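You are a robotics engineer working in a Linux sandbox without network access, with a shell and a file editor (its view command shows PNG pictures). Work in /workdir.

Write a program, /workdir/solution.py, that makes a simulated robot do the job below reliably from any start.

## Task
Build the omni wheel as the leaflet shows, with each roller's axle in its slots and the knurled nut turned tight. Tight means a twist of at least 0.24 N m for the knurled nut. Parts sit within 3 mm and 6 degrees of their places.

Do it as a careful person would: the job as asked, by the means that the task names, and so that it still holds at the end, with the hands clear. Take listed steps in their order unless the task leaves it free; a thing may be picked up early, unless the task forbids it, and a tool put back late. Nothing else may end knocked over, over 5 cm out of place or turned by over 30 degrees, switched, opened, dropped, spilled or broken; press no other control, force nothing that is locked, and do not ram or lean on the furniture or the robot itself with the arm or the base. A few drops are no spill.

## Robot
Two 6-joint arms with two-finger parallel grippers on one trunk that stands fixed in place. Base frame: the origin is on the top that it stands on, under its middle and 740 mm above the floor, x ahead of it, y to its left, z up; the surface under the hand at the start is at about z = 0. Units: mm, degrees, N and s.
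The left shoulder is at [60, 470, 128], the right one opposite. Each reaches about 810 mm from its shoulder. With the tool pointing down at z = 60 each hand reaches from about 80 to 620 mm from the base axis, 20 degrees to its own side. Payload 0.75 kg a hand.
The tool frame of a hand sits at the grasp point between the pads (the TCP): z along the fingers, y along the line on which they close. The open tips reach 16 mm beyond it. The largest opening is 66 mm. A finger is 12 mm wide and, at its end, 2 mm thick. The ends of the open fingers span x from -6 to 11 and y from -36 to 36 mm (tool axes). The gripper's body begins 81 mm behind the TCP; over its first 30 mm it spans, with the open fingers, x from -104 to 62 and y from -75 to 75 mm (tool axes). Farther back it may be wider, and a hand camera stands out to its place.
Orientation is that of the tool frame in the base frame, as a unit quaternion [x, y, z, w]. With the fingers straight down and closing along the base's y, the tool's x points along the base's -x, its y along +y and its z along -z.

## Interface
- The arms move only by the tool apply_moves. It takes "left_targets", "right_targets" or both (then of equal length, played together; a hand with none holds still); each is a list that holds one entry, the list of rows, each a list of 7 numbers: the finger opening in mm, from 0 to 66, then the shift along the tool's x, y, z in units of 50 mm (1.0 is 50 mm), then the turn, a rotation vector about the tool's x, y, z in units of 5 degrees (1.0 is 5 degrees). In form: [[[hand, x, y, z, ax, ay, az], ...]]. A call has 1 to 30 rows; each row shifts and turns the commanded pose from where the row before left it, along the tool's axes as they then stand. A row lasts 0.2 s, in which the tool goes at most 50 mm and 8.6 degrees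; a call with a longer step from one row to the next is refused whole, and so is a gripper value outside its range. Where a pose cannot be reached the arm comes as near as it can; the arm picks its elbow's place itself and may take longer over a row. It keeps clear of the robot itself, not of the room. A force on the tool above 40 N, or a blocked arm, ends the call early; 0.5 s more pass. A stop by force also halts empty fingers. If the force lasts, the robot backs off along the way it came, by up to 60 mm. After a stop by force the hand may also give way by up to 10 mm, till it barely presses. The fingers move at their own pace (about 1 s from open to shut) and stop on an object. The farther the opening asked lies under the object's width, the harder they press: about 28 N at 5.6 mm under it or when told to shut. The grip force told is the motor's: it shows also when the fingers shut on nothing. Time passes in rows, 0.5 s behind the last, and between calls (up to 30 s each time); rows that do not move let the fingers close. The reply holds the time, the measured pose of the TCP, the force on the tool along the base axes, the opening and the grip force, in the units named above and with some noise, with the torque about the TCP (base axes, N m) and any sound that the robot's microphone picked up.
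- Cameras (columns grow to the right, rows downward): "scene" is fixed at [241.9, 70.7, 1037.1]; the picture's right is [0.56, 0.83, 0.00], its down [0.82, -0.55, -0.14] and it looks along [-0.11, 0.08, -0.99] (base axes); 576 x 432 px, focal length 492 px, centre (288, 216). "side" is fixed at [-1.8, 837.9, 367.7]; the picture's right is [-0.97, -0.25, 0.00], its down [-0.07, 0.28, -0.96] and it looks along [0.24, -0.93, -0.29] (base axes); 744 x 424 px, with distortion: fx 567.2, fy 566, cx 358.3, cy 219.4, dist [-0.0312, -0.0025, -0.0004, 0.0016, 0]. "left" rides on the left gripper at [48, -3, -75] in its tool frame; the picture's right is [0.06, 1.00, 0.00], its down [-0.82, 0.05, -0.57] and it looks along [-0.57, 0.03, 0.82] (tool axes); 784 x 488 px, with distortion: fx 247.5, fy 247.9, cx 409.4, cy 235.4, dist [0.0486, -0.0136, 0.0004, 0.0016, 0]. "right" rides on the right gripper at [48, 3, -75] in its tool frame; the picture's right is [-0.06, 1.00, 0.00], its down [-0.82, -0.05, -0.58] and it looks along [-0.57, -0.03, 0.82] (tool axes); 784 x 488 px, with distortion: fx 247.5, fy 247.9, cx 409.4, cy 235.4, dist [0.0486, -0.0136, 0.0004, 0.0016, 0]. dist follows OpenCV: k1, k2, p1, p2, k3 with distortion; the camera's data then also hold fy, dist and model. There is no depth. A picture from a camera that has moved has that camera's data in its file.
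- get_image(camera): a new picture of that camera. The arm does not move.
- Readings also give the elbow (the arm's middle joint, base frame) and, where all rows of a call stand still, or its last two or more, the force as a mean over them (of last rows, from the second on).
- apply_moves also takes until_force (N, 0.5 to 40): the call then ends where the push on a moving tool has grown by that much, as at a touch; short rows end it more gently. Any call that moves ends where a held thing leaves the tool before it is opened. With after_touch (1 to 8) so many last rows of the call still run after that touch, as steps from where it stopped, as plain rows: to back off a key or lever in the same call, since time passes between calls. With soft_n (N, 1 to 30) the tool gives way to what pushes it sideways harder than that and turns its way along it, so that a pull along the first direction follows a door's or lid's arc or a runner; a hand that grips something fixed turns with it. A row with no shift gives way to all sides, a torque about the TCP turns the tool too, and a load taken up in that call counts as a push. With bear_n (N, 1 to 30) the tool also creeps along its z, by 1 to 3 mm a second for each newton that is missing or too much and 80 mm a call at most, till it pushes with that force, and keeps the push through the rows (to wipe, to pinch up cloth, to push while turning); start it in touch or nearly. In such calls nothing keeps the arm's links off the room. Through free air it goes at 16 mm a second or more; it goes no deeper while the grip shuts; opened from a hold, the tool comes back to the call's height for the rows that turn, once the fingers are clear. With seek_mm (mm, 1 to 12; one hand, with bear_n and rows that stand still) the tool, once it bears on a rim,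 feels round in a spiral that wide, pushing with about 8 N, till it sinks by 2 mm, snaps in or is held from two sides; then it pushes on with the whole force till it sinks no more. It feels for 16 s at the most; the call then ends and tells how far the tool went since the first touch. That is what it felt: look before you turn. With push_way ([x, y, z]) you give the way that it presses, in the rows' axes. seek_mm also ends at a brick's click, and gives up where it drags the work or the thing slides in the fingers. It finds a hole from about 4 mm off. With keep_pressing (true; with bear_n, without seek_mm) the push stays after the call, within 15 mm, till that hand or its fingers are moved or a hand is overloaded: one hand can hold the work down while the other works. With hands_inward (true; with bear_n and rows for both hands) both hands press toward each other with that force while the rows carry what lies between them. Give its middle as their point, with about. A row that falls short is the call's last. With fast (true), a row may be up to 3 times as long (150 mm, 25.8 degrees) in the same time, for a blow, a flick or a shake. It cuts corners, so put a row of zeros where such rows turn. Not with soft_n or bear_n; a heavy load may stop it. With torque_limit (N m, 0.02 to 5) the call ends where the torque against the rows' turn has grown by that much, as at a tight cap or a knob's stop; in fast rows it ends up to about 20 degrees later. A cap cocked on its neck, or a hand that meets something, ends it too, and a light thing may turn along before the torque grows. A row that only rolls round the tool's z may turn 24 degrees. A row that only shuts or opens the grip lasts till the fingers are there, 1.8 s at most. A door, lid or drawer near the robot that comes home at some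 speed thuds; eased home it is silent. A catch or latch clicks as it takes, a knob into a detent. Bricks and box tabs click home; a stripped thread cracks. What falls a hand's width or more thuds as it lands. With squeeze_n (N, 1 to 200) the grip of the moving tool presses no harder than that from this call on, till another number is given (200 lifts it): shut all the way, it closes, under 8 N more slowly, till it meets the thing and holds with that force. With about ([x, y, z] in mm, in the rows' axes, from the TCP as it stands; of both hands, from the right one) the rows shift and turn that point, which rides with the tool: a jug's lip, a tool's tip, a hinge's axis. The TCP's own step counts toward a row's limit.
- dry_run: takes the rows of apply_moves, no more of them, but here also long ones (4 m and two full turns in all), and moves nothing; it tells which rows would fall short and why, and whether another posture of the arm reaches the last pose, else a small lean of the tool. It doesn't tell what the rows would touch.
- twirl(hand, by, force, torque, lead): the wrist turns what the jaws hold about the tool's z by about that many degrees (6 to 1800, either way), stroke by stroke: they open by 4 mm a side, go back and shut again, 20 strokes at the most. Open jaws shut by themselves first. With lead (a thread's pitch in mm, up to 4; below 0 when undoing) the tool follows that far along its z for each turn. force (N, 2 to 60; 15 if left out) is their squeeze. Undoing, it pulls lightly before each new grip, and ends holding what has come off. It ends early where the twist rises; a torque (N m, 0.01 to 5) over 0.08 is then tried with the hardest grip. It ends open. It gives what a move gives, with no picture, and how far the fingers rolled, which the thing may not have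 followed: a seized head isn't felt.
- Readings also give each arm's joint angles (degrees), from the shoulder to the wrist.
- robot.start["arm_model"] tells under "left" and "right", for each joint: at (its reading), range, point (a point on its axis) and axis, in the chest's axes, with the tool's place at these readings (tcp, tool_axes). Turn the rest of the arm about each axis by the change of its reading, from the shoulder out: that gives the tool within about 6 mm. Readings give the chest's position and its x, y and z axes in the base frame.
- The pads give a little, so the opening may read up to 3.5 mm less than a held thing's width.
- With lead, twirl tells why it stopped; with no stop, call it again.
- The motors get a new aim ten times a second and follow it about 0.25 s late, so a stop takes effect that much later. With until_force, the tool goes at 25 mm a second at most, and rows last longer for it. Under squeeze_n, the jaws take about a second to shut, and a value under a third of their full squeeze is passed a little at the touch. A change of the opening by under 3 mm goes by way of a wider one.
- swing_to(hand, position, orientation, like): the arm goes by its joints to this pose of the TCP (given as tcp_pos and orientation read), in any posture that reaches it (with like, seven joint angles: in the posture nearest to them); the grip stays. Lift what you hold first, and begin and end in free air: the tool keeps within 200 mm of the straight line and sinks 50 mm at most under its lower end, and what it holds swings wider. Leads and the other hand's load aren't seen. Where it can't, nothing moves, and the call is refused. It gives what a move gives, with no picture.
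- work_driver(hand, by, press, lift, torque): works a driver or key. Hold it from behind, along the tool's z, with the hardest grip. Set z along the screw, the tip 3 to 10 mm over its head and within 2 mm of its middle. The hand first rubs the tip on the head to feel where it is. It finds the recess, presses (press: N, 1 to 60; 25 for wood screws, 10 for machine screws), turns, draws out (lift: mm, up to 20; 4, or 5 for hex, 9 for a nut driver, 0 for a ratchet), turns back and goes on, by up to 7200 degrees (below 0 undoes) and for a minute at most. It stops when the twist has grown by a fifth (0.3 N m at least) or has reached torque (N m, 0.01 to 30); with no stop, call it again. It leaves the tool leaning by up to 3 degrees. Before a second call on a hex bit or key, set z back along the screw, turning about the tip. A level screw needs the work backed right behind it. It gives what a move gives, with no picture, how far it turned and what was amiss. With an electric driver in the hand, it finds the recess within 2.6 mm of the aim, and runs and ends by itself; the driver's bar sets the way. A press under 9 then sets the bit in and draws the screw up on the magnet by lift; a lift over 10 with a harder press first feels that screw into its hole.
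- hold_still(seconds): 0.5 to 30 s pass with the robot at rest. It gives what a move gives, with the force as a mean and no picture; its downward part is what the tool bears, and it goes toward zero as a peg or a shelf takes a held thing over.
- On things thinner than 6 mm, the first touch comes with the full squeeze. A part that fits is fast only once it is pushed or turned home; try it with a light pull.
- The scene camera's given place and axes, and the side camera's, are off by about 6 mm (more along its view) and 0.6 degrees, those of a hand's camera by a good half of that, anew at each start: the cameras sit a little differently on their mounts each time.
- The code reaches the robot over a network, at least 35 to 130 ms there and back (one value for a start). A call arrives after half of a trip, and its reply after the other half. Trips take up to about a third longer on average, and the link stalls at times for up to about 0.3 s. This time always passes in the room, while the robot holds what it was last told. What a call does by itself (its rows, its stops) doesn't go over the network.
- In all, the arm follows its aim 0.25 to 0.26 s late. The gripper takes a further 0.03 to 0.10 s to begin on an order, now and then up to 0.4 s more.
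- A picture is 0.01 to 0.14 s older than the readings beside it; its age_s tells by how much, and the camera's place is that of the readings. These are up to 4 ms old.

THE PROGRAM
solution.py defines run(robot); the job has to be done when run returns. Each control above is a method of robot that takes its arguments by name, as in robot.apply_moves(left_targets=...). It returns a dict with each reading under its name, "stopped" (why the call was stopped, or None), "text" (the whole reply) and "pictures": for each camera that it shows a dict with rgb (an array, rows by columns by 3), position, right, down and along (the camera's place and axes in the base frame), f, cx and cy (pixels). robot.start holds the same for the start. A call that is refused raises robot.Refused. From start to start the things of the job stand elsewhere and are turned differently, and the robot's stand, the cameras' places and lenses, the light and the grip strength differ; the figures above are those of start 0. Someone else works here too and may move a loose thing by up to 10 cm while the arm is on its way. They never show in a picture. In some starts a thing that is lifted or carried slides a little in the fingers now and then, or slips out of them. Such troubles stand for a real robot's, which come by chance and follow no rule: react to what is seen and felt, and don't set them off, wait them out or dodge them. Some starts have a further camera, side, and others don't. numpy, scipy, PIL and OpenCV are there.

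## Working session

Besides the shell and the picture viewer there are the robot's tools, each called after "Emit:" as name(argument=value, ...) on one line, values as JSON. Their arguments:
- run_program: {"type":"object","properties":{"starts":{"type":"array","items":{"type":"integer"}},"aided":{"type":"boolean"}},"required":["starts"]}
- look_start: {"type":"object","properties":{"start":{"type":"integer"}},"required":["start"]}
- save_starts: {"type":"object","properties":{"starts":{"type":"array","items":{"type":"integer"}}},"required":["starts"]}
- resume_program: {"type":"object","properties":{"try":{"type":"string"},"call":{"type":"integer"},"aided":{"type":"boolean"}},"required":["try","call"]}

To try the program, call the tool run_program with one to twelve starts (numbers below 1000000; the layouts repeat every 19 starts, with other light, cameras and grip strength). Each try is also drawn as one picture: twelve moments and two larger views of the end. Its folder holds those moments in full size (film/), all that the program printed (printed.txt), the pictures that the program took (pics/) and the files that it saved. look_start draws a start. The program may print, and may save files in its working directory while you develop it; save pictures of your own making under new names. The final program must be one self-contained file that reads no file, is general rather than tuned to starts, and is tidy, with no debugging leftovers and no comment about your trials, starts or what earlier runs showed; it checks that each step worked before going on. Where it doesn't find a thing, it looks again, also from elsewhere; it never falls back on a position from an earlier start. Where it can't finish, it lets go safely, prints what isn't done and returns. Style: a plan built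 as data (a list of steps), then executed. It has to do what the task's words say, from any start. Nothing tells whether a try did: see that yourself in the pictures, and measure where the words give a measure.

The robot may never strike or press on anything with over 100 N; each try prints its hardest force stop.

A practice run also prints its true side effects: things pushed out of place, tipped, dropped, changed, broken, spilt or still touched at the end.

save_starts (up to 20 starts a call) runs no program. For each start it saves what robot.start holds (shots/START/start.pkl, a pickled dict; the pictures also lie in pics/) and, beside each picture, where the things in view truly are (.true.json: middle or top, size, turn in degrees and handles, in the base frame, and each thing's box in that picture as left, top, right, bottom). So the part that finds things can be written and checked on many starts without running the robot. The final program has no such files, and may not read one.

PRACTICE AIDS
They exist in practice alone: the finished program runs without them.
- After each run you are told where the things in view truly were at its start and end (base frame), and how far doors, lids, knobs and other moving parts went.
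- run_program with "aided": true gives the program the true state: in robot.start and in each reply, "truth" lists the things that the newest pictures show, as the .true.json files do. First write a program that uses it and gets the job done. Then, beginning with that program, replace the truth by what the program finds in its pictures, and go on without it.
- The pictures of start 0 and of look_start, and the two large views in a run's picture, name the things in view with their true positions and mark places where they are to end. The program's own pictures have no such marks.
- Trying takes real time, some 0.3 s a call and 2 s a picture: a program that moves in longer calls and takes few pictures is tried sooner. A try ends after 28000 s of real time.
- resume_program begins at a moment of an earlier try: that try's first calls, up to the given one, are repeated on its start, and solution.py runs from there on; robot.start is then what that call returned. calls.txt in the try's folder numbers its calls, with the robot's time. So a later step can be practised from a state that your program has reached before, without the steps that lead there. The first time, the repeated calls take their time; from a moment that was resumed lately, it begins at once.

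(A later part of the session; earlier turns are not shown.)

```bash
cd /workdir && cat src/f_bench.py
```

```text
# ---------------------------------------------------------------------------- the bench

PARKED = (0.0, 210.0, 250.0, 0.0, 0.0, 0.0)


class Bench:
    """What lies where on the table, and how the arms get about, pick up and put down in it."""

    def __init__(self, robot):
        self.robot = robot
        self.arms = left, right = Arm(robot, "left"), Arm(robot, "right")
        left.partner, right.partner = right, left
        self.leaflet, self.bin, self.scene_error = None, [], np.zeros(3)
        self.parts, self.empty_places, self.failed_holds = [], [], []
        self.seated, self.covered, self.nut_height = set(), False, None
        self.inspected = False

    # ------------------------------------------------------------------------ what is where

    def known(self, kind):
        return [part for part in self.parts if part.kind is kind]

    @property
    def hub(self):
        """The lower hub's pose."""
        return next((part.pose for part in self.known(A_LOWER_HUB)), None)

    @hub.setter
    def hub(self, T):
        part = Part(A_LOWER_HUB, flat(T if self.hub is None else like(T, self.hub)))
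        self.parts = [other for other in self.parts if other.kind is not A_LOWER_HUB] + [part]

    def fixtures(self):
        leaflet = [] if self.leaflet is None else [placed(LEAFLET_BALLS, self.leaflet)]
        return np.vstack([ROBOT_BALLS, WALL_BALLS, *leaflet, *(rod((x, y, 15), (x, y, 115), 18) for x, y in self.bin)])

    def obstacles(self, *but):
        """All that stands on the table, but for these parts and kinds of parts."""
        parts = [part for part in self.parts if part not in but and part.kind not in but]
        if any(part.kind is A_LOWER_HUB for part in parts):
            parts += [Part(A_ROLLER, self.hub @ slot(k)) for k in self.seated]
            parts += [Part(AN_UPPER_HUB, self.hub @ shift(z=UPPER_SEAT))] if self.covered else []
            parts += [Part(A_NUT, self.hub @ shift(z=self.nut_height))] if self.nut_height else []
        return np.vstack([self.fixtures()] + [placed(part.kind.balls, part.pose) for part in parts])

    def nearest(self, T):
        return min(self.arms, key=lambda arm: to_polar(arm.side, T)[1])

    # ------------------------------------------------------------------------ looking

    def notice(self, picture, middle, reach):
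        """Brings the parts within reach of middle up to date; returns those that the picture shows."""
        if self.leaflet is not None:
            picture.hide(LEAFLET, self.leaflet, 2)
        where = picture, middle, reach
        hub = None if self.covered else find_hub(picture, A_LOWER_HUB.shape, middle, reach)
        if not hub and len(self.seated) == 6 and not self.inspected:
            hub = find_hub(picture, WHEEL, middle, reach, UPPER_SEAT)
        if hub:
            moved = self.inspected and apart(hub.pose, self.hub) > 10
            self.hub = hub.pose
            if moved:
                raise Setback("the lower hub is not where it was")
        holder = find_holder(*where)
        fits = [(A_HOLDER, holder)]
        if not self.covered:
            fits.append((AN_UPPER_HUB, find_hub(picture, UPPER_HUB, middle, reach)
                         or find_hub(picture, UPPER_HUB, middle, reach, UPPER_SEAT)))
            fits += [(A_ROLLER, fit) for fit in find_rollers(*where) if self.may_be_loose_roller(picture, fit)]
        if not self.nut_height:
            fits.append((A_NUT, find_nut(*where) or find_nut(*where, AXLE_HEIGHT + ROLLER_RADIUS)))
        holder = next((found.pose for found in (holder, *self.known(A_HOLDER)) if found), None)
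        seen = [Part(kind, lying(kind, fit.pose, picture.camera[:3, 3], holder)) for kind, fit in fits if fit]

        def outdated(part):
            if part.kind is not A_ROLLER:
                return any(new.kind is part.kind for new in seen)
            in_view = picture.at(carry(part.pose, floor_grid((0, 0), 20, 0, 10)), "light")[0].all()
            return (in_view and norm(part.pose[:2, 3] - middle) < reach
                    or any(new.kind is A_ROLLER and apart(new.pose, part.pose) < 18 for new in seen))

        self.parts = seen + [part for part in self.parts if not outdated(part)]
        return seen + (self.known(A_LOWER_HUB) if hub else [])

    def may_be_loose_roller(self, picture, fit):
        """Sorts out the rollers in their slots, and dark patches on the robot or beyond the arms' reach."""
        place, fixtures = fit.pose[:3, 3], self.fixtures()
        distance = norm(place - picture.camera[:3, 3])
        if distance > 250 and (fit.share < 0.72 or light_round(picture, fit.pose) < (0.75 if distance > 600 else 0.5)
                               or any(apart(fit.pose, T) < 20 for T in self.empty_places)):
            return False
        if self.hub is not None and any(apart(fit.pose, self.hub @ slot(k)) < 16 for k in self.seated):
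            return False
        return (place[0] > -160 and 110 < to_polar(self.nearest(fit.pose).side, fit.pose)[1] < 660
                and (np.linalg.norm(fixtures[:, :3] - place, axis=1) - fixtures[:, 3]).min() > 0)

    def overlook(self):
        """Parks both arms and takes in the whole table with the scene camera."""
        for arm in self.arms:
            self.park(arm)
        picture = Picture(self.robot.get_image(camera="scene")["pictures"]["scene"])
        picture.camera = shift(*self.scene_error) @ picture.camera
        leaflet = find_leaflet(picture)
        self.leaflet = self.leaflet if leaflet is None else leaflet
        self.bin = find_bin(picture) or find_bin(self.arms[0].look())
        self.parts = self.known(A_LOWER_HUB) + self.known(A_HOLDER)
        return self.notice(picture, TABLE_MIDDLE, TABLE_REACH)

    def search(self, kind):
        """Looks for a part: with the scene camera, then with the hands' cameras from all over the table."""
        seen = self.overlook()
        for radius, arm, swing in itertools.product((DRAWN_IN, 420), self.arms, (15, 50, 80, 110)):
            if any(part.kind is kind for part in seen) and (self.leaflet is not None or radius > DRAWN_IN):
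                return
            T = from_polar(arm.side, (SIGN[arm.side] * swing, radius, 230, 0, 0, 0))
            if reaches(arm.side, T) and clearance(T, WIDE, self.obstacles()) >= 25:
                self.travel(arm, T)
                picture = arm.look()
                if self.leaflet is None:
                    self.leaflet = find_leaflet(picture)
                seen += self.notice(picture, carry(T, (-50, 0, 0))[:2], 190)
        if not any(part.kind is kind for part in seen):
            self.empty_places = []
            raise Setback("no %s is to be seen" % kind.name)

    def viewpoint(self, arm, T, roll, height, ahead=0.0, aside=0.0, room=15.0):
        """A pose from which the hand's camera looks at T: as asked, else nearer the shoulder or higher."""
        swing, radius = to_polar(arm.side, T)[:2]
        obstacles = self.obstacles()
        for lift, pull in sorted(itertools.product((0, 35, 70), range(0, 260, 20)), key=sum):
            view = from_polar(arm.side, (swing, radius - pull, height + lift, 0, 0, roll)) @ shift(ahead, aside)
            if reaches(arm.side, view, 3) and clearance(view, WIDE, obstacles, arm.load) >= room:
                return view
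        raise Setback("the %s hand cannot get a view" % arm.side)

    def see_load(self, arm, picture):
        """Finds where the part sits in the fingers, as it may have slid, and hides it from further fits."""
        best = Fit(None)
        turns = [ry(0), ry(12), ry(-12), rz(12), rz(-12)]
        for (x, z), turn in itertools.product(((0, 0), (0, 4), (4, 2), (-4, 2)), turns):
            guess = arm.pose @ pose(turn, (x, 0, z)) @ arm.held
            best = max(best, fit_shape(picture, arm.load.shape, guess, arm.load.play, (8, 5, 3, 2)), key=lambda f: f.count)
            if best.good(30, 0.85):
                break
        if not best.good(25, 0.55):
            raise Setback("the %s is not to be seen in the fingers" % arm.load.name)
        arm.held = inv(arm.pose) @ best.pose
        picture.hide(arm.load.shape, best.pose, 2)

    # ------------------------------------------------------------------------ moving

    def move(self, arm, goal):
        """Takes the hand to a pose by a clear way."""
        obstacles = self.obstacles()
        for _ in range(3):
            if not arm.in_step():
                arm.resume()
            legs = route(arm.side, arm.pose, goal, lambda T: clearance(T, arm.grip, obstacles, arm.load))
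            arm.follow([arm.joints(T) for poses in legs for T in poses] or [arm.q], rest=1)
            if arm.in_step():
                return
        raise Setback("the %s arm does not follow" % arm.side)

    def travel(self, arm, goal):
        """Moves one hand once the other is out of the way."""
        self.park(arm.partner)
        self.move(arm, goal)

    def draw_up(self, arm):
        """Draws a hand that is down among the parts back along its fingers."""
        short = (110 if arm.load else 80) - arm.pose[2, 3]
        if short > 0:
            arm.back_off(25, max(short - 25, 1))

    def is_parked(self, arm):
        return norm(arm.pose[:3, 3] - from_polar(arm.side, PARKED)[:3, 3]) < 30

    def park(self, arm):
        """As long as the leaflet's place is unknown, the hand is first drawn in."""
        if self.is_parked(arm):
            return
        if self.leaflet is None:
            swing = to_polar(arm.side, arm.pose)[0]
            self.move(arm, from_polar(arm.side, (swing, drawn_in(swing), *PARKED[2:5], arm.roll)))
        self.move(arm, from_polar(arm.side, PARKED))

    # ------------------------------------------------------------------------ picking up and putting down

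    def best_hold(self, arm, part, obstacles, limit=np.inf):
        """The cheapest hold on a part, as a pose in the room, that the arm reaches with room for the hand."""
        obstacles = obstacles[np.linalg.norm(obstacles[:, :2] - part.pose[:2, 3], axis=1) - obstacles[:, 3] < 300]
        best = None
        for hold in part.kind.holds:
            if hold.cost >= limit:
                break
            tool = part.pose @ hold.tool
            hover = tool @ shift(z=-HOVER)
            if not (reaches(arm.side, hover) and reaches(arm.side, tool)
                    and lowest_tip(tool, hold.opening) >= part.pose[2, 3] + part.kind.floor):
                continue
            gap = min(clearance(hover, WIDE, obstacles),
                      *(clearance(tool @ shift(z=-back), hold.opening, obstacles) for back in (0, 8, 20, 40)))
            cost = (hold.cost + 1.5 * max(0.0, 4 - gap) + abs(inverse(arm.side, tool)[5]) / 400
                    + 3 * sum(apart(tool, T) < 5 and turn_between(tool, T) < 8 for T in self.failed_holds))
            if gap > -2.5 and cost < limit:
                best, limit = hold._replace(cost=cost, tool=tool), cost
        return best

    def likely_hold(self, arm, part):
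        """A hold for a part whose neighbours may only be roughly known."""
        hold = self.best_hold(arm, part, self.obstacles(part))
        if hold:
            return hold
        hold = self.best_hold(arm, part, self.fixtures())
        return hold and hold._replace(cost=hold.cost + 20)

    @contextmanager
    def trying(self, hold):
        """A hold that ends in a setback costs more from then on."""
        self.failed_holds.append(hold.tool)
        yield
        self.failed_holds.pop()

    def hover(self, arm, hold):
        arm.grip = WIDE
        with self.trying(hold):
            self.travel(arm, hold.tool @ shift(z=-HOVER))

    def approach(self, arm, part):
        """Hovers over a part and sees it and its neighbours afresh; returns it with the hold to take."""
        hold = self.likely_hold(arm, part)
        for _ in range(3):
            if not hold:
                break
            self.hover(arm, hold)
            expected, before = part, hold.tool
            seen = self.notice(arm.look(), expected.pose[:2, 3], 120)
            part = min((new for new in seen if new.kind is expected.kind), default=None,
                       key=lambda new: apart(new.pose, expected.pose))
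            if not part or apart(part.pose, expected.pose) > 30:
                self.empty_places.append(expected.pose)
                raise Setback("the %s is not where it was" % expected.kind.name)
            if part.pose[:3, 0] @ expected.pose[:3, 0] < 0:
                part.pose = part.pose @ pose(rz(180))
            hold = self.best_hold(arm, part, self.obstacles(part))
            if hold and apart(hold.tool, before) < 12 and turn_between(hold.tool, before) < 12:
                break
        if not hold:
            raise Setback("the %s hand has no room to grip the %s" % (arm.side, part.kind.name))
        return part, hold

    def take(self, arm, part, lift=HOVER):
        """Picks up a part and sees how it sits in the fingers."""
        part, hold = self.approach(arm, part)

        def above(height):
            return hold.tool @ shift(z=-height)

        with self.trying(hold):
            for _ in range(3):
                if norm(arm.miss(hold.tool)[:2]) > 4 or turn_between(arm.pose, hold.tool) > 1.5:
                    self.hover(arm, hold)
                arm.grip = hold.opening
                arm.lower(above, 38)
                if arm.descend(above, (31, 25, 20, 13, 6, 0), 20, (hold.opening - hold.width) / 2 - 0.5):
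                    break
                if arm.miss(hold.tool)[2] > -17:
                    raise Setback("the fingers do not get down to the %s" % part.kind.name)
                arm.back_off(25, 20)
            else:
                raise Setback("the fingers do not get round the %s" % part.kind.name)
            arm.set_grip(hold.width - 7.5)
            if not arm.grips(hold.width):
                raise Setback("the fingers did not close on the %s" % part.kind.name)
            arm.load, arm.held = part.kind, squared(inv(arm.pose) @ part.pose, part.kind)
            self.parts.remove(part)
            arm.back_off(min(lift, 25), max(lift - 25, 1))
            if not arm.grips(hold.width):
                raise Setback("the %s has slipped out" % arm.load.name)
            self.see_load(arm, arm.look())

    def put_down(self, arm, T, lift=HOVER):
        """Lays the part in the hand on the table at the pose T."""
        def above(height):
            return shift(z=height) @ T @ inv(arm.held)

        self.travel(arm, above(lift))
        self.see_load_if_visible(arm)
        arm.lower(above, 16)
        arm.descend(above, (9, 4, 0))
        part = Part(arm.load, T)
        arm.let_go(12)
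        self.parts.append(part)
        arm.back_off(25, HOVER - 25)
        return part

    def see_load_if_visible(self, arm):
        with suppress(Setback):
            self.see_load(arm, arm.look())

    def lay_aside(self, arm, takers, *reserved):
        """Lays the part in the hand on a free spot where one of these arms gets a plain hold on it."""
        kind, obstacles = arm.load, np.vstack([self.obstacles(), *reserved])
        low = obstacles[obstacles[:, 2] - obstacles[:, 3] < 50]
        spots = [spot for spot in floor_grid(TABLE_MIDDLE, 320, kind.rest, 20).reshape(-1, 3) if 80 < spot[0] < 450
                 and any(norm(spot[:2] - shoulder(taker.side)[:2]) < 530 for taker in takers)]
        for spot in sorted(spots, key=lambda spot: norm(spot[:2] - arm.pose[:2, 3])):
            if (np.linalg.norm(low[:, :2] - spot[:2], axis=1) - low[:, 3]).min() < kind.bulk[0] + 25:
                continue
            for turn in sorted(range(-150, 181, 30), key=abs):
                T = pose(rz(heading(arm.pose @ arm.held) + turn), spot)
                way = [shift(z=height) @ T @ inv(arm.held) for height in (0, HOVER)]
                if (all(reaches(arm.side, tool, 3) and clearance(tool, WIDE, obstacles) > 10 for tool in way)
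                        and any(self.best_hold(taker, Part(kind, T), obstacles, 1.0) for taker in takers)):
                    return self.put_down(arm, T)
        raise Setback("there is no free spot for the %s" % kind.name)

    def fetch(self, kind, fitters):
        """Gets a part of this kind into the hand of one of these arms, by way of the table if need be.

        Parts that lie in the way at the hub come first, then those that only one arm can take.
        """
        if not self.known(kind):
            self.search(kind)
        choices = []
        for part in self.known(kind):
            costs = {arm: hold.cost for arm in self.arms for hold in [self.likely_hold(arm, part)] if hold}
            plain = [arm for arm, cost in costs.items() if cost < PLAIN]
            choices += [((apart(part.pose, self.hub) > 100, not (arm in plain and arm in fitters), len(plain),
                          round(cost / PLAIN) - (arm in fitters), self.is_parked(arm), apart(part.pose, self.hub)), arm, part)
                        for arm, cost in costs.items()]
        if not choices or not fitters:
            self.empty_places += [part.pose for part in self.known(kind)]
            raise Setback("no %s is within reach" % kind.name)
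        _, arm, part = min(choices, key=lambda choice: choice[0])
        self.take(arm, part)
        if arm not in fitters:
            part = self.lay_aside(arm, fitters)
            arm = arm.partner
            self.take(arm, part)
        return arm


def squared(held, kind):
    """How closing fingers set a part that lay so in the tool's frame: in their middle, a roller square to them."""
    if kind is A_ROLLER and abs(wrap(heading(held), 90)) < 20:
        held = pose(rz(-wrap(heading(held), 90)) @ held[:3, :3], held[:3, 3])
    return shift(y=-held[1, 3]) @ held
```

```bash
cd /workdir && cat src/g_job.py src/h_plan.py
```

```text
# ---------------------------------------------------------------------------- the job

# Views of the lower hub that tell the joints' offsets apart: roll, height, shift along the tool's x and y.
CALIBRATION_VIEWS = [(90, 140, 0, -90), (90, 140, 0, 40), (0, 150, 0, 90), (0, 150, 0, -90), (-90, 140, 0, 0), (0, 80, 0, 0)]
SLOT_OPENING, NUT_OPENING, NUT_GRIP = 33.0, 56.0, 26.0
STROKE, STROKE_PRESS, SNUG_TWIST = 150.0, 10.0, 0.15
# Twists beyond the wrist's own friction, in N m, with a margin over the 0.24 asked for; the roll that is free for them.
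FULL_TWIST, ENOUGH_TWIST, TWIST_ROOM, LAST_ROLL = 0.39, 0.31, 27.0, 164.0
HELPER_LEANS, HELPER_PRESS = (54.0, 50.0), 20.0


class Job(Bench):
    """The steps of the plan; each ends by checking what it has done."""

    def __init__(self, robot):
        super().__init__(robot)
        self.troubled = self.surveyed = self.calibrated = self.rollers_checked = self.snug = False
        self.stroke_press, self.twists = STROKE_PRESS, []

    # ------------------------------------------------------------------------ getting ready, also after a setback

    def set_back(self):
        self.troubled = True
        self.surveyed = self.inspected = self.rollers_checked = False

    def free_hands(self):
        """Lays down what a hand still holds and draws the hands up from the table."""
        for arm in self.arms:
            if arm.opening < arm.grip + 2:
                arm.load = None
            elif not arm.load:
                arm.let_go(8)
            self.draw_up(arm)
            if arm.load:
                self.see_load_if_visible(arm)
                self.lay_aside(arm, self.arms)
        self.troubled = False

    def give_up(self):
        """Leaves the hands empty and clear, as far as that can be done gently."""
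        with suppress(Setback, self.robot.Refused):
            self.free_hands()
        for arm in self.arms:
            with suppress(Setback, self.robot.Refused):
                if arm.load:
                    self.put_down(arm, flat(arm.pose @ arm.held, arm.load.rest))
                self.park(arm)

    def survey(self):
        self.search(A_LOWER_HUB)
        self.surveyed = True

    def calibrate(self):
        """Learns how the cameras sit and how far the joints' readings are off."""
        for arm, roll in itertools.product(self.arms, (0, 70, -70, 140, -140)):
            if arm.mount_share < 0.92:
                self.travel(arm, from_polar(arm.side, (SIGN[arm.side] * 20, drawn_in(20), *PARKED[2:5], roll)))
                arm.calibrate_mount()
        if any(arm.mount_share < 0.75 for arm in self.arms):
            raise Setback("the fingers are not to be seen")
        before, views, hub = self.hub, [], self.hub
        for arm in self.arms:
            for view in CALIBRATION_VIEWS:
                self.travel(arm, self.viewpoint(arm, hub, *view, room=25))
                fit = find_hub(arm.look(), LOWER_HUB, hub[:2, 3], 70)
                if fit and fit.good(60, 0.6):
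                    views.append((arm, arm.q, inv(arm.pose) @ fit.pose))
                    hub = calibrate_joints(self.arms, views)
            if sum(view[0] is arm for view in views) < 4:
                raise Setback("the %s camera does not see the lower hub well" % arm.side)
        self.scene_error += hub[:3, 3] - before[:3, 3]
        self.search(A_LOWER_HUB)
        if apart(self.hub, hub) > 6:
            self.scene_error[:] = 0
            raise Setback("the lower hub is not where it was")
        self.calibrated = True

    def inspect(self):
        """Sees how far the wheel is built, from further sides while in doubt; an upper hub that lies askew is taken off."""
        arm, doubtful = self.nearest(self.hub), set(range(6))
        arm.grip = WIDE
        for roll in (0, 120, -120):
            self.travel(arm, self.viewpoint(arm, self.hub, roll, 105, -15))
            picture = arm.look()
            top = find_hub(picture, WHEEL, self.hub[:2, 3], 40, UPPER_SEAT)
            lies_on_top = bool(top) and top.pose[2, 3] > UPPER_SEAT / 2
            self.covered = lies_on_top and (is_seated_upper_hub(top.pose) or bool(self.nut_height))
            if self.covered:
                self.hub, self.seated, doubtful = top.pose, set(range(6)), set()
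                self.see_nut(picture)
            elif not lies_on_top:
                doubtful = self.see_slots(picture, doubtful)
            if not doubtful:
                break
        if lies_on_top and not self.covered:
            self.take(arm, Part(AN_UPPER_HUB, top.pose))
            self.lay_aside(arm, self.arms)
            self.seated.clear()
            return
        self.parts += [Part(A_ROLLER, self.hub @ slot(k)) for k in doubtful
                       if all(apart(part.pose, self.hub @ slot(k)) > 18 for part in self.known(A_ROLLER))]
        self.inspected, self.rollers_checked = True, len(self.seated) == 6

    def see_slots(self, picture, slots):
        """Checks these slots of the open hub; returns those that are neither empty nor known to hold a seated roller."""
        fit = find_hub(picture, A_LOWER_HUB.shape, self.hub[:2, 3], 40)
        if not fit:
            raise Setback("the lower hub is not where it was")
        self.hub, self.nut_height = fit.pose, None
        seats = {k: like(fit.pose, self.hub) @ slot(k) for k in slots}
        empty = {k for k in slots if is_empty(picture, seats[k])}
        self.seated = (self.seated | {k for k in slots if is_seated_roller(picture, seats[k])}) - empty
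        self.notice(picture, self.hub[:2, 3], 100)
        return slots - empty - self.seated

    # ------------------------------------------------------------------------ the lower hub

    def seats(self, arm, hub, held, obstacles, spare=0.0):
        """For each open slot that the arm can lay a roller into, held so: the roller's pose in the hub's frame."""
        seats = {}
        for k, turn in itertools.product(set(range(6)) - self.seated, (0, 180)):
            tool = hub @ slot(k) @ pose(rz(turn)) @ inv(held)
            if (tilt(tool) < 12 and abs(wrap(heading(held), 180)) < 10 and lowest_tip(tool, SLOT_OPENING) > 0.5
                    and all(reaches(arm.side, T, spare) and clearance(T, SLOT_OPENING, obstacles) > spare - 0.5
                            for T in (tool, shift(z=25) @ tool, shift(z=55) @ tool))):
                seats.setdefault(k, []).append((abs(inverse(arm.side, tool)[5]), turn))
        return {k: slot(k) @ pose(rz(min(turns)[1])) for k, turns in seats.items()}

    def open_slots(self, arm, hub, spare=0.0):
        return set(self.seats(arm, hub, inv(A_ROLLER.holds[0].tool), self.obstacles(A_LOWER_HUB, A_ROLLER), spare))

    def over_axis(self, arm, hub, roll, tip):
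        """The upright tool on the wheel's axis with its fingertips at this height."""
        return from_polar(arm.side, (*to_polar(arm.side, hub)[:2], tip + TIP, 0, 0, roll))

    def workers(self, hub, spare=0.0):
        """The arms that can turn their hand freely over the wheel's axis, nearest first."""
        fixtures = self.fixtures()
        return [arm for arm in sorted(self.arms, key=lambda arm: to_polar(arm.side, hub)[1])
                if all(reaches(arm.side, T, spare) and clearance(T, NUT_OPENING, fixtures) > 5 + spare
                       for roll in range(-150, 151, 30) for tip in (40, 85) for T in [self.over_axis(arm, hub, roll, tip)])]

    def suits(self, hub, spare=0.0):
        """Whether the rest of the wheel can be built with the lower hub at this pose."""
        workers = self.workers(hub, spare)
        return (bool(workers) and all(self.nearest(part.pose) in workers for part in self.known(AN_UPPER_HUB))
                and len(self.seated.union(*(self.open_slots(arm, hub, spare) for arm in self.arms))) == 6)

    def has_room(self):
        return self.covered or self.suits(self.hub)

    def move_hub(self):
        """Carries the lower hub by its bolt to the nearest place that suits."""
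        arm, hub = self.nearest(self.hub), self.hub
        others = self.obstacles(A_LOWER_HUB, A_ROLLER)
        others = others[others[:, 2] - others[:, 3] < 50]
        rollers = [part.pose for part in self.known(A_ROLLER)]

        def cost(T):
            return apart(T, hub) + 40 * sum(apart(T, roller) < HUB_RADIUS + 30 for roller in rollers)

        sites = [pose(rz(heading(hub) + turn), place) for turn in (0, 20, -20)
                 for place in floor_grid(hub[:2, 3], 180, 0, 10).reshape(-1, 3)]
        site = next((T for T in sorted(sites, key=cost)
                     if (np.linalg.norm(others[:, :2] - T[:2, 3], axis=1) - others[:, 3]).min() > HUB_RADIUS + 20
                     and reaches(arm.side, self.over_axis(arm, T, 0, 85)) and self.suits(T, 3)), None)
        if site is None:
            raise Setback("there is no better place for the lower hub")
        for part in self.known(A_ROLLER):
            if apart(site, part.pose) < HUB_RADIUS + 30:
                taker = self.nearest(part.pose)
                self.take(taker, part)
                self.lay_aside(taker, self.arms, placed(A_LOWER_HUB.balls, site))
                return
        self.inspected = False
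        self.take(arm, self.known(A_LOWER_HUB)[0], 32)
        self.put_down(arm, like(site, arm.pose @ arm.held), 32)

    def see_hub(self, arm):
        """Fits the part in the hand and the lower hub, which must be about where it was."""
        picture = arm.look()
        self.see_load(arm, picture)
        self.hub = self.fit_hub(picture, self.seated)

    def fit_hub(self, picture, filled):
        """The pose of the lower hub, with rollers in these slots, as the picture shows it."""
        shape = with_rollers(LOWER_HUB, filled)
        fit = fit_near(picture, shape, self.hub, (3, 3, 1, 0.5, 0.5, 3), 5)
        if not fit.good(40, 0.6):
            rough = find_hub(picture, A_LOWER_HUB.shape, self.hub[:2, 3], 30)
            fit = fit_near(picture, shape, flat(like(rough.pose, self.hub)), (3, 3, 1, 0.5, 0.5, 3), 3) if rough else fit
        if not fit.good(40, 0.6):
            raise Setback("the lower hub is not where it was")
        return fit.pose

    # ------------------------------------------------------------------------ the rollers

    def add_roller(self):
        """Lays a roller into its slots; one that sits askew in the fingers is laid aside to be gripped anew."""
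        fitters = [arm for arm in self.arms if self.open_slots(arm, self.hub)]
        arm = self.fetch(A_ROLLER, fitters)

        def above(height):
            return shift(z=height) @ self.hub @ seats[k] @ inv(arm.held)

        for _ in range(5):
            seats = self.seats(arm, self.hub, arm.held, self.obstacles())
            if not seats:
                self.lay_aside(arm, fitters)
                return
            k = max(seats, key=lambda k: to_polar(arm.partner.side, self.hub @ seats[k])[1])
            self.travel(arm, above(55))
            self.see_hub(arm)
            if norm(arm.miss(above(55))) > 9 or turn_between(arm.pose, above(55)) > 3:
                continue
            arm.lower(above, 30)
            self.see_hub(arm)
            if (k in self.seats(arm, self.hub, arm.held, self.obstacles(), -1) and turn_between(arm.pose, above(30)) < 5
                    and arm.descend(above, (24, 19, 15, 11, 7.5, 3.5, 0.3), 15)):
                break
            arm.back_off(25, max(arm.miss(above(55))[2] - 25, 1))
            self.see_load(arm, arm.look())
        else:
            raise Setback("the roller's axle does not go into its slots")
        arm.let_go(SLOT_OPENING - arm.opening)
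        arm.back_off(25, 35)
        picture = arm.look()
        self.hub = hub = self.fit_hub(picture, self.seated | {k})
        if not is_seated_roller(picture, hub @ slot(k)):
            raise Setback("the roller's axle is not seen to be in its slots")
        self.seated.add(k)

    # ------------------------------------------------------------------------ the upper hub

    def add_upper_hub(self):
        """Lowers the upper hub over the bolt with its gaps over the rollers."""
        workers = self.workers(self.hub)
        arm = self.fetch(AN_UPPER_HUB, workers)
        if tilt(arm.held) > 5:
            self.lay_aside(arm, workers)
            return
        seat = min((pose(rz(60 * k), (0, 0, UPPER_SEAT)) for k in range(6)),
                   key=lambda T: abs(abs(inverse(arm.side, self.hub @ T @ inv(arm.held))[5]) - 90))

        def above(height):
            return shift(z=height) @ self.hub @ seat @ inv(arm.held)

        obstacles = self.obstacles()
        for _ in range(4):
            self.travel(arm, max((above(58) @ shift(y=aside) for aside in (95, -95)),
                                 key=lambda T: (reaches(arm.side, T), clearance(T, arm.grip, obstacles, arm.load) > 10,
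                                                -to_polar(arm.side, T)[1])))
            self.see_hub(arm)
            self.travel(arm, above(62))
            arm.lower(above, 50)
            self.see_load(arm, arm.look())
            if arm.descend(above, (45, 41, 37, 33, 29, 24, 17, 11, 7, 3, -0.3), 33, 1.0):
                break
            arm.back_off(25, max(UPPER_SEAT + 35 - (arm.pose @ arm.held)[2, 3], 1))
        else:
            self.seated.clear()
            raise Setback("the upper hub does not go down between the rollers")
        arm.let_go(14)
        arm.back_off(25, 35)
        top = find_hub(arm.look(), WHEEL, self.hub[:2, 3], 20, UPPER_SEAT)
        if not (top and is_seated_upper_hub(top.pose)):
            raise Setback("the upper hub is not seated")
        self.hub, self.covered = top.pose, True

    # ------------------------------------------------------------------------ the nut

    def see_wheel(self, picture):
        """Fits the covered wheel, which may have turned a little with the nut."""
        top = self.hub @ shift(z=UPPER_SEAT)
        guess = best_guess(picture, WHEEL, top, [top @ pose(rz(turn)) for turn in range(-30, 30, 3)])
        fit = fit_near(picture, WHEEL, guess, (3, 3, 2, 0.5, 0.5, 5), 5)
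        if not (fit.good(50, 0.55) and is_seated_upper_hub(fit.pose, 4.5)):
            raise Setback("the wheel is not where it was")
        self.hub = fit.pose
        picture.camera = shift(z=UPPER_SEAT - fit.pose[2, 3]) @ picture.camera

    def see_nut(self, picture):
        """Measures how high the nut sits on the bolt."""
        fit = max((fit_shape(picture, NUT, self.hub @ shift(z=z), (2, 2, 4, 1, 1, 0.01), (6, 4, 3, 2))
                   for z in np.linspace(NUT_SEAT, BOLT_TOP, 3)), key=lambda fit: fit.count)
        on_bolt = fit.good(25, 0.5) and apart(fit.pose, self.hub) < 2.5
        self.nut_height = fit.pose[2, 3] if on_bolt else None
        if not on_bolt or self.nut_height > NUT_SEAT + 2:
            self.snug, self.twists = False, []

    def see_wheel_and_nut(self, arm):
        picture = arm.look()
        free = picture.hidden.copy()
        picture.hide(NUT, self.hub @ shift(z=self.nut_height), 6)
        self.see_wheel(picture)
        picture.hidden = free
        self.see_nut(picture)
        if not self.nut_height:
            raise Setback("the nut is not on the bolt")

    def start_nut(self):
        """Sets the nut on the bolt's end and gives it its first stroke."""
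        workers = self.workers(self.hub) or [self.nearest(self.hub)]
        arm = self.fetch(A_NUT, workers)

        def above(height):
            return self.over_axis(arm, self.hub, -STROKE, BOLT_TOP + height - TIP) @ shift(*-arm.held[:3, 3])

        def sits_straight():
            return tilt(arm.held) < 4 and norm(arm.held[:2, 3]) < 4.5

        def look():
            picture = arm.look()
            self.see_load(arm, picture)
            self.see_wheel(picture)

        for _ in range(5):
            if not sits_straight():
                self.lay_aside(arm, workers)
                return
            self.travel(arm, above(38))
            look()
            arm.lower(above, 19)
            look()
            if sits_straight() and (arm.descend(above, (14, 10, 6.5, 3.5, -0.5), 3.5, 1.1) or arm.miss(above(0))[2] > -2):
                break
            arm.back_off(20, 1)
        else:
            raise Setback("the nut does not get onto the bolt")
        arm.load, self.nut_height = None, BOLT_TOP
        self.stroke(arm)

    def stroke(self, arm):
        """Turns the gripped nut with a light push till the wrist or the nut stops; tells whether the nut did."""
        arm.press(self.stroke_press)
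        stopped = arm.turn(STROKE - arm.roll, torque_limit=SNUG_TWIST)
        arm.press(0)
        arm.set_grip(NUT_OPENING)
        self.see_wheel_and_nut(arm)
        return stopped

    def around_nut(self, arm, roll, back=0.0):
        """Brings the open fingers round the nut at this roll, clear of the upper hub."""
        def above(height):
            return self.over_axis(arm, self.hub, roll, max(NUT_SEAT + 6, self.nut_height + 3) + height) @ shift(-back)

        if apart(arm.pose, self.hub) < 7 and arm.pose[2, 3] < 72:
            arm.turn(roll - arm.roll)
        else:
            self.draw_up(arm)
            arm.grip = WIDE
            self.travel(arm, above(45))
            arm.grip = NUT_OPENING
        for _ in range(5):
            self.see_wheel_and_nut(arm)
            x, y, z = arm.miss(above(0))
            if math.hypot(x, y) < 1.8 and abs(z) < 2 and tilt(arm.pose) < 3:
                return
            if z > -30:
                arm.glide(above(32), 8)
            arm.lower(above, 18)
            arm.descend(above, (12, 7, 3, 0), 12, 6)
        raise Setback("the fingers do not get round the nut")

    def grip_nut(self, arm, grip):
        arm.set_grip(grip)
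        if not arm.grips(2 * NUT_RADIUS):
            raise Setback("the fingers did not close on the nut")

    def nut_turner(self):
        return min(self.workers(self.hub) or [self.nearest(self.hub)], key=self.is_parked)

    def run_nut_down(self):
        """Strokes till the nut meets the upper hub; one that jams before that is turned back first."""
        arm, heights = self.nut_turner(), []
        while len(heights) < 4 or heights[-4] - heights[-1] > 1.5:
            self.around_nut(arm, -STROKE)
            self.grip_nut(arm, NUT_GRIP)
            stopped = self.stroke(arm)
            heights.append(self.nut_height)
            if self.nut_height < NUT_SEAT + 1.5 and (stopped or len(heights) > 1 and heights[-2] - heights[-1] < 0.4):
                self.snug = True
                return
            if stopped:
                self.around_nut(arm, STROKE)
                self.grip_nut(arm, NUT_GRIP)
                arm.turn(-STROKE)
                arm.set_grip(NUT_OPENING)
        self.stroke_press += 3
        raise Setback("the nut does not go down")

    def is_tight(self):
        """The first rounds go for the full twist; if the fingers keep slipping short of it, less will do."""
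        return max(self.twists, default=0) >= (FULL_TWIST if len(self.twists) < 3 else ENOUGH_TWIST)

    def tighten(self):
        """One hand holds the wheel down by a spoke while the other twists the nut, in small steps."""
        arm = self.nut_turner()
        facing = wrap(to_polar(arm.side, self.hub)[0] - to_polar(arm.partner.side, self.hub)[0])
        self.around_nut(arm, max(facing - TWIST_ROOM - 4, -LAST_ROLL), 2)
        arm.turn(4, 1.0)
        friction, twist = max(arm.twist, 0.03), 0.0
        self.grip_nut(arm, 0)
        with self.holding_down(arm.partner):
            for _ in range(round((min(facing + TWIST_ROOM, LAST_ROLL) - arm.roll) / 2.5)):
                arm.turn(2.5, 1.0, rest=3)
                if arm.grips(2 * NUT_RADIUS) and lowest_tip(arm.pose, arm.opening) > NUT_SEAT + 2:
                    twist = max(twist, arm.twist - friction)
                if twist >= FULL_TWIST:
                    break
            arm.press(0)
            arm.set_grip(NUT_OPENING)
        self.twists.append(twist)
        self.see_wheel_and_nut(arm)

    @contextmanager
    def holding_down(self, arm):
        """The shut fingers lean in from their shoulder's side and press on the nearest spoke."""
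        place = min((carry(self.hub @ pose(rz(30 + 60 * k)), (51, 0, UPPER_SEAT + 8)) for k in range(6)),
                    key=lambda place: norm(place - shoulder(arm.side)))
        back = (shoulder(arm.side) - place) * [1, 1, 0]
        back /= norm(back)
        obstacles = self.obstacles(A_LOWER_HUB)
        lean = max(HELPER_LEANS, key=lambda lean: min(
            clearance(forward(arm.side, arm.leaning(place, lean) + arm.offsets), 0, obstacles), 8))
        way = [arm.leaning(place + 140 * back + 110 * UP, 0), arm.leaning(place + 60 * back + 80 * UP, lean),
               arm.leaning(place + 22 * UP, lean)]
        arm.grip = 0.0
        self.move(arm, forward(arm.side, way[0] + arm.offsets))
        try:
            for q in way[1:]:
                arm.sweep(q)
            for height in (12, 5, -1, -4):
                arm.creep(np.linspace(arm.q, arm.leaning(place + height * UP, lean), 5)[1:])
            arm.press(HELPER_PRESS)
            if abs(carry(arm.pose, FINGERTIP)[2] - place[2]) > 5:
                raise Setback("the helping hand has missed the spoke")
            yield
        finally:
            for q in way[::-1]:
                arm.sweep(q)
            arm.grip = WIDE

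    def clear_hands(self):
        for arm in self.arms:
            self.draw_up(arm)
            self.park(arm)


def is_empty(picture, seat):
    """Whether the place of a roller is in view and lighter than one."""
    seen, light = picture.at(carry(seat, floor_grid((0, 0), 10, 0)[2:-2]), "light")
    return seen.mean() >= 0.25 and light[seen].mean() > 0.365


def is_seated_roller(picture, seat):
    """Whether a roller lies in line with its slots, and neither end of its axle on their rim."""
    fit = fit_shape(picture, ROLLER, seat, (2, 2, 3, 0.01, 4, 4), (5, 4, 3, 2))
    x, y, z, _, pitch, yaw = to_six(inv(seat) @ fit.pose)
    return (fit.good(15, 0.5) and abs(x) < 2.5 and abs(y) < 2.2 and abs(yaw) < 4
            and z > -3.5 and z + 20 * abs(math.radians(pitch)) < 2.8)


def is_seated_upper_hub(T, slack=2.0):
    return abs(T[2, 3] - UPPER_SEAT - 0.5) < slack and tilt(T) < slack + 0.5


# ---------------------------------------------------------------------------- the plan

Step = namedtuple("Step", "name done action tries")

PLAN = [
    Step("free the hands", lambda job: not job.troubled, Job.free_hands, 45),
    Step("find the parts", lambda job: job.surveyed, Job.survey, 40),
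    Step("calibrate the arms", lambda job: job.calibrated, Job.calibrate, 5),
    Step("look the wheel over", lambda job: job.inspected, Job.inspect, 45),
    Step("give the lower hub room", Job.has_room, Job.move_hub, 9),
    *(Step("lay roller %d in its slots" % count, lambda job, count=count: len(job.seated) >= count, Job.add_roller, 12)
      for count in range(1, 7)),
    Step("check the rollers", lambda job: job.rollers_checked, Job.inspect, 8),
    Step("put on the upper hub", lambda job: job.covered, Job.add_upper_hub, 8),
    Step("start the nut", lambda job: job.nut_height, Job.start_nut, 8),
    Step("run the nut down", lambda job: job.snug, Job.run_nut_down, 6),
    Step("tighten the nut", Job.is_tight, Job.tighten, 8),
    Step("clear the hands", lambda job: all(map(job.is_parked, job.arms)), Job.clear_hands, 4),
]


def run(robot):
    """Always takes the first step that is not done, so whatever a setback has undone is done again."""
    job, tries = Job(robot), Counter()
    while step := next((step for step in PLAN if not step.done(job)), None):
        tries[step.name] += 1
        if tries[step.name] > step.tries:
            print("Not done: %s, and the steps after it." % step.name)
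            job.give_up()
            return
        try:
            step.action(job)
        except (Setback, robot.Refused) as setback:
            print("Setback (%s): %s" % (step.name, setback))
            job.set_back()
    print("The wheel is built and its nut is tight.")
```

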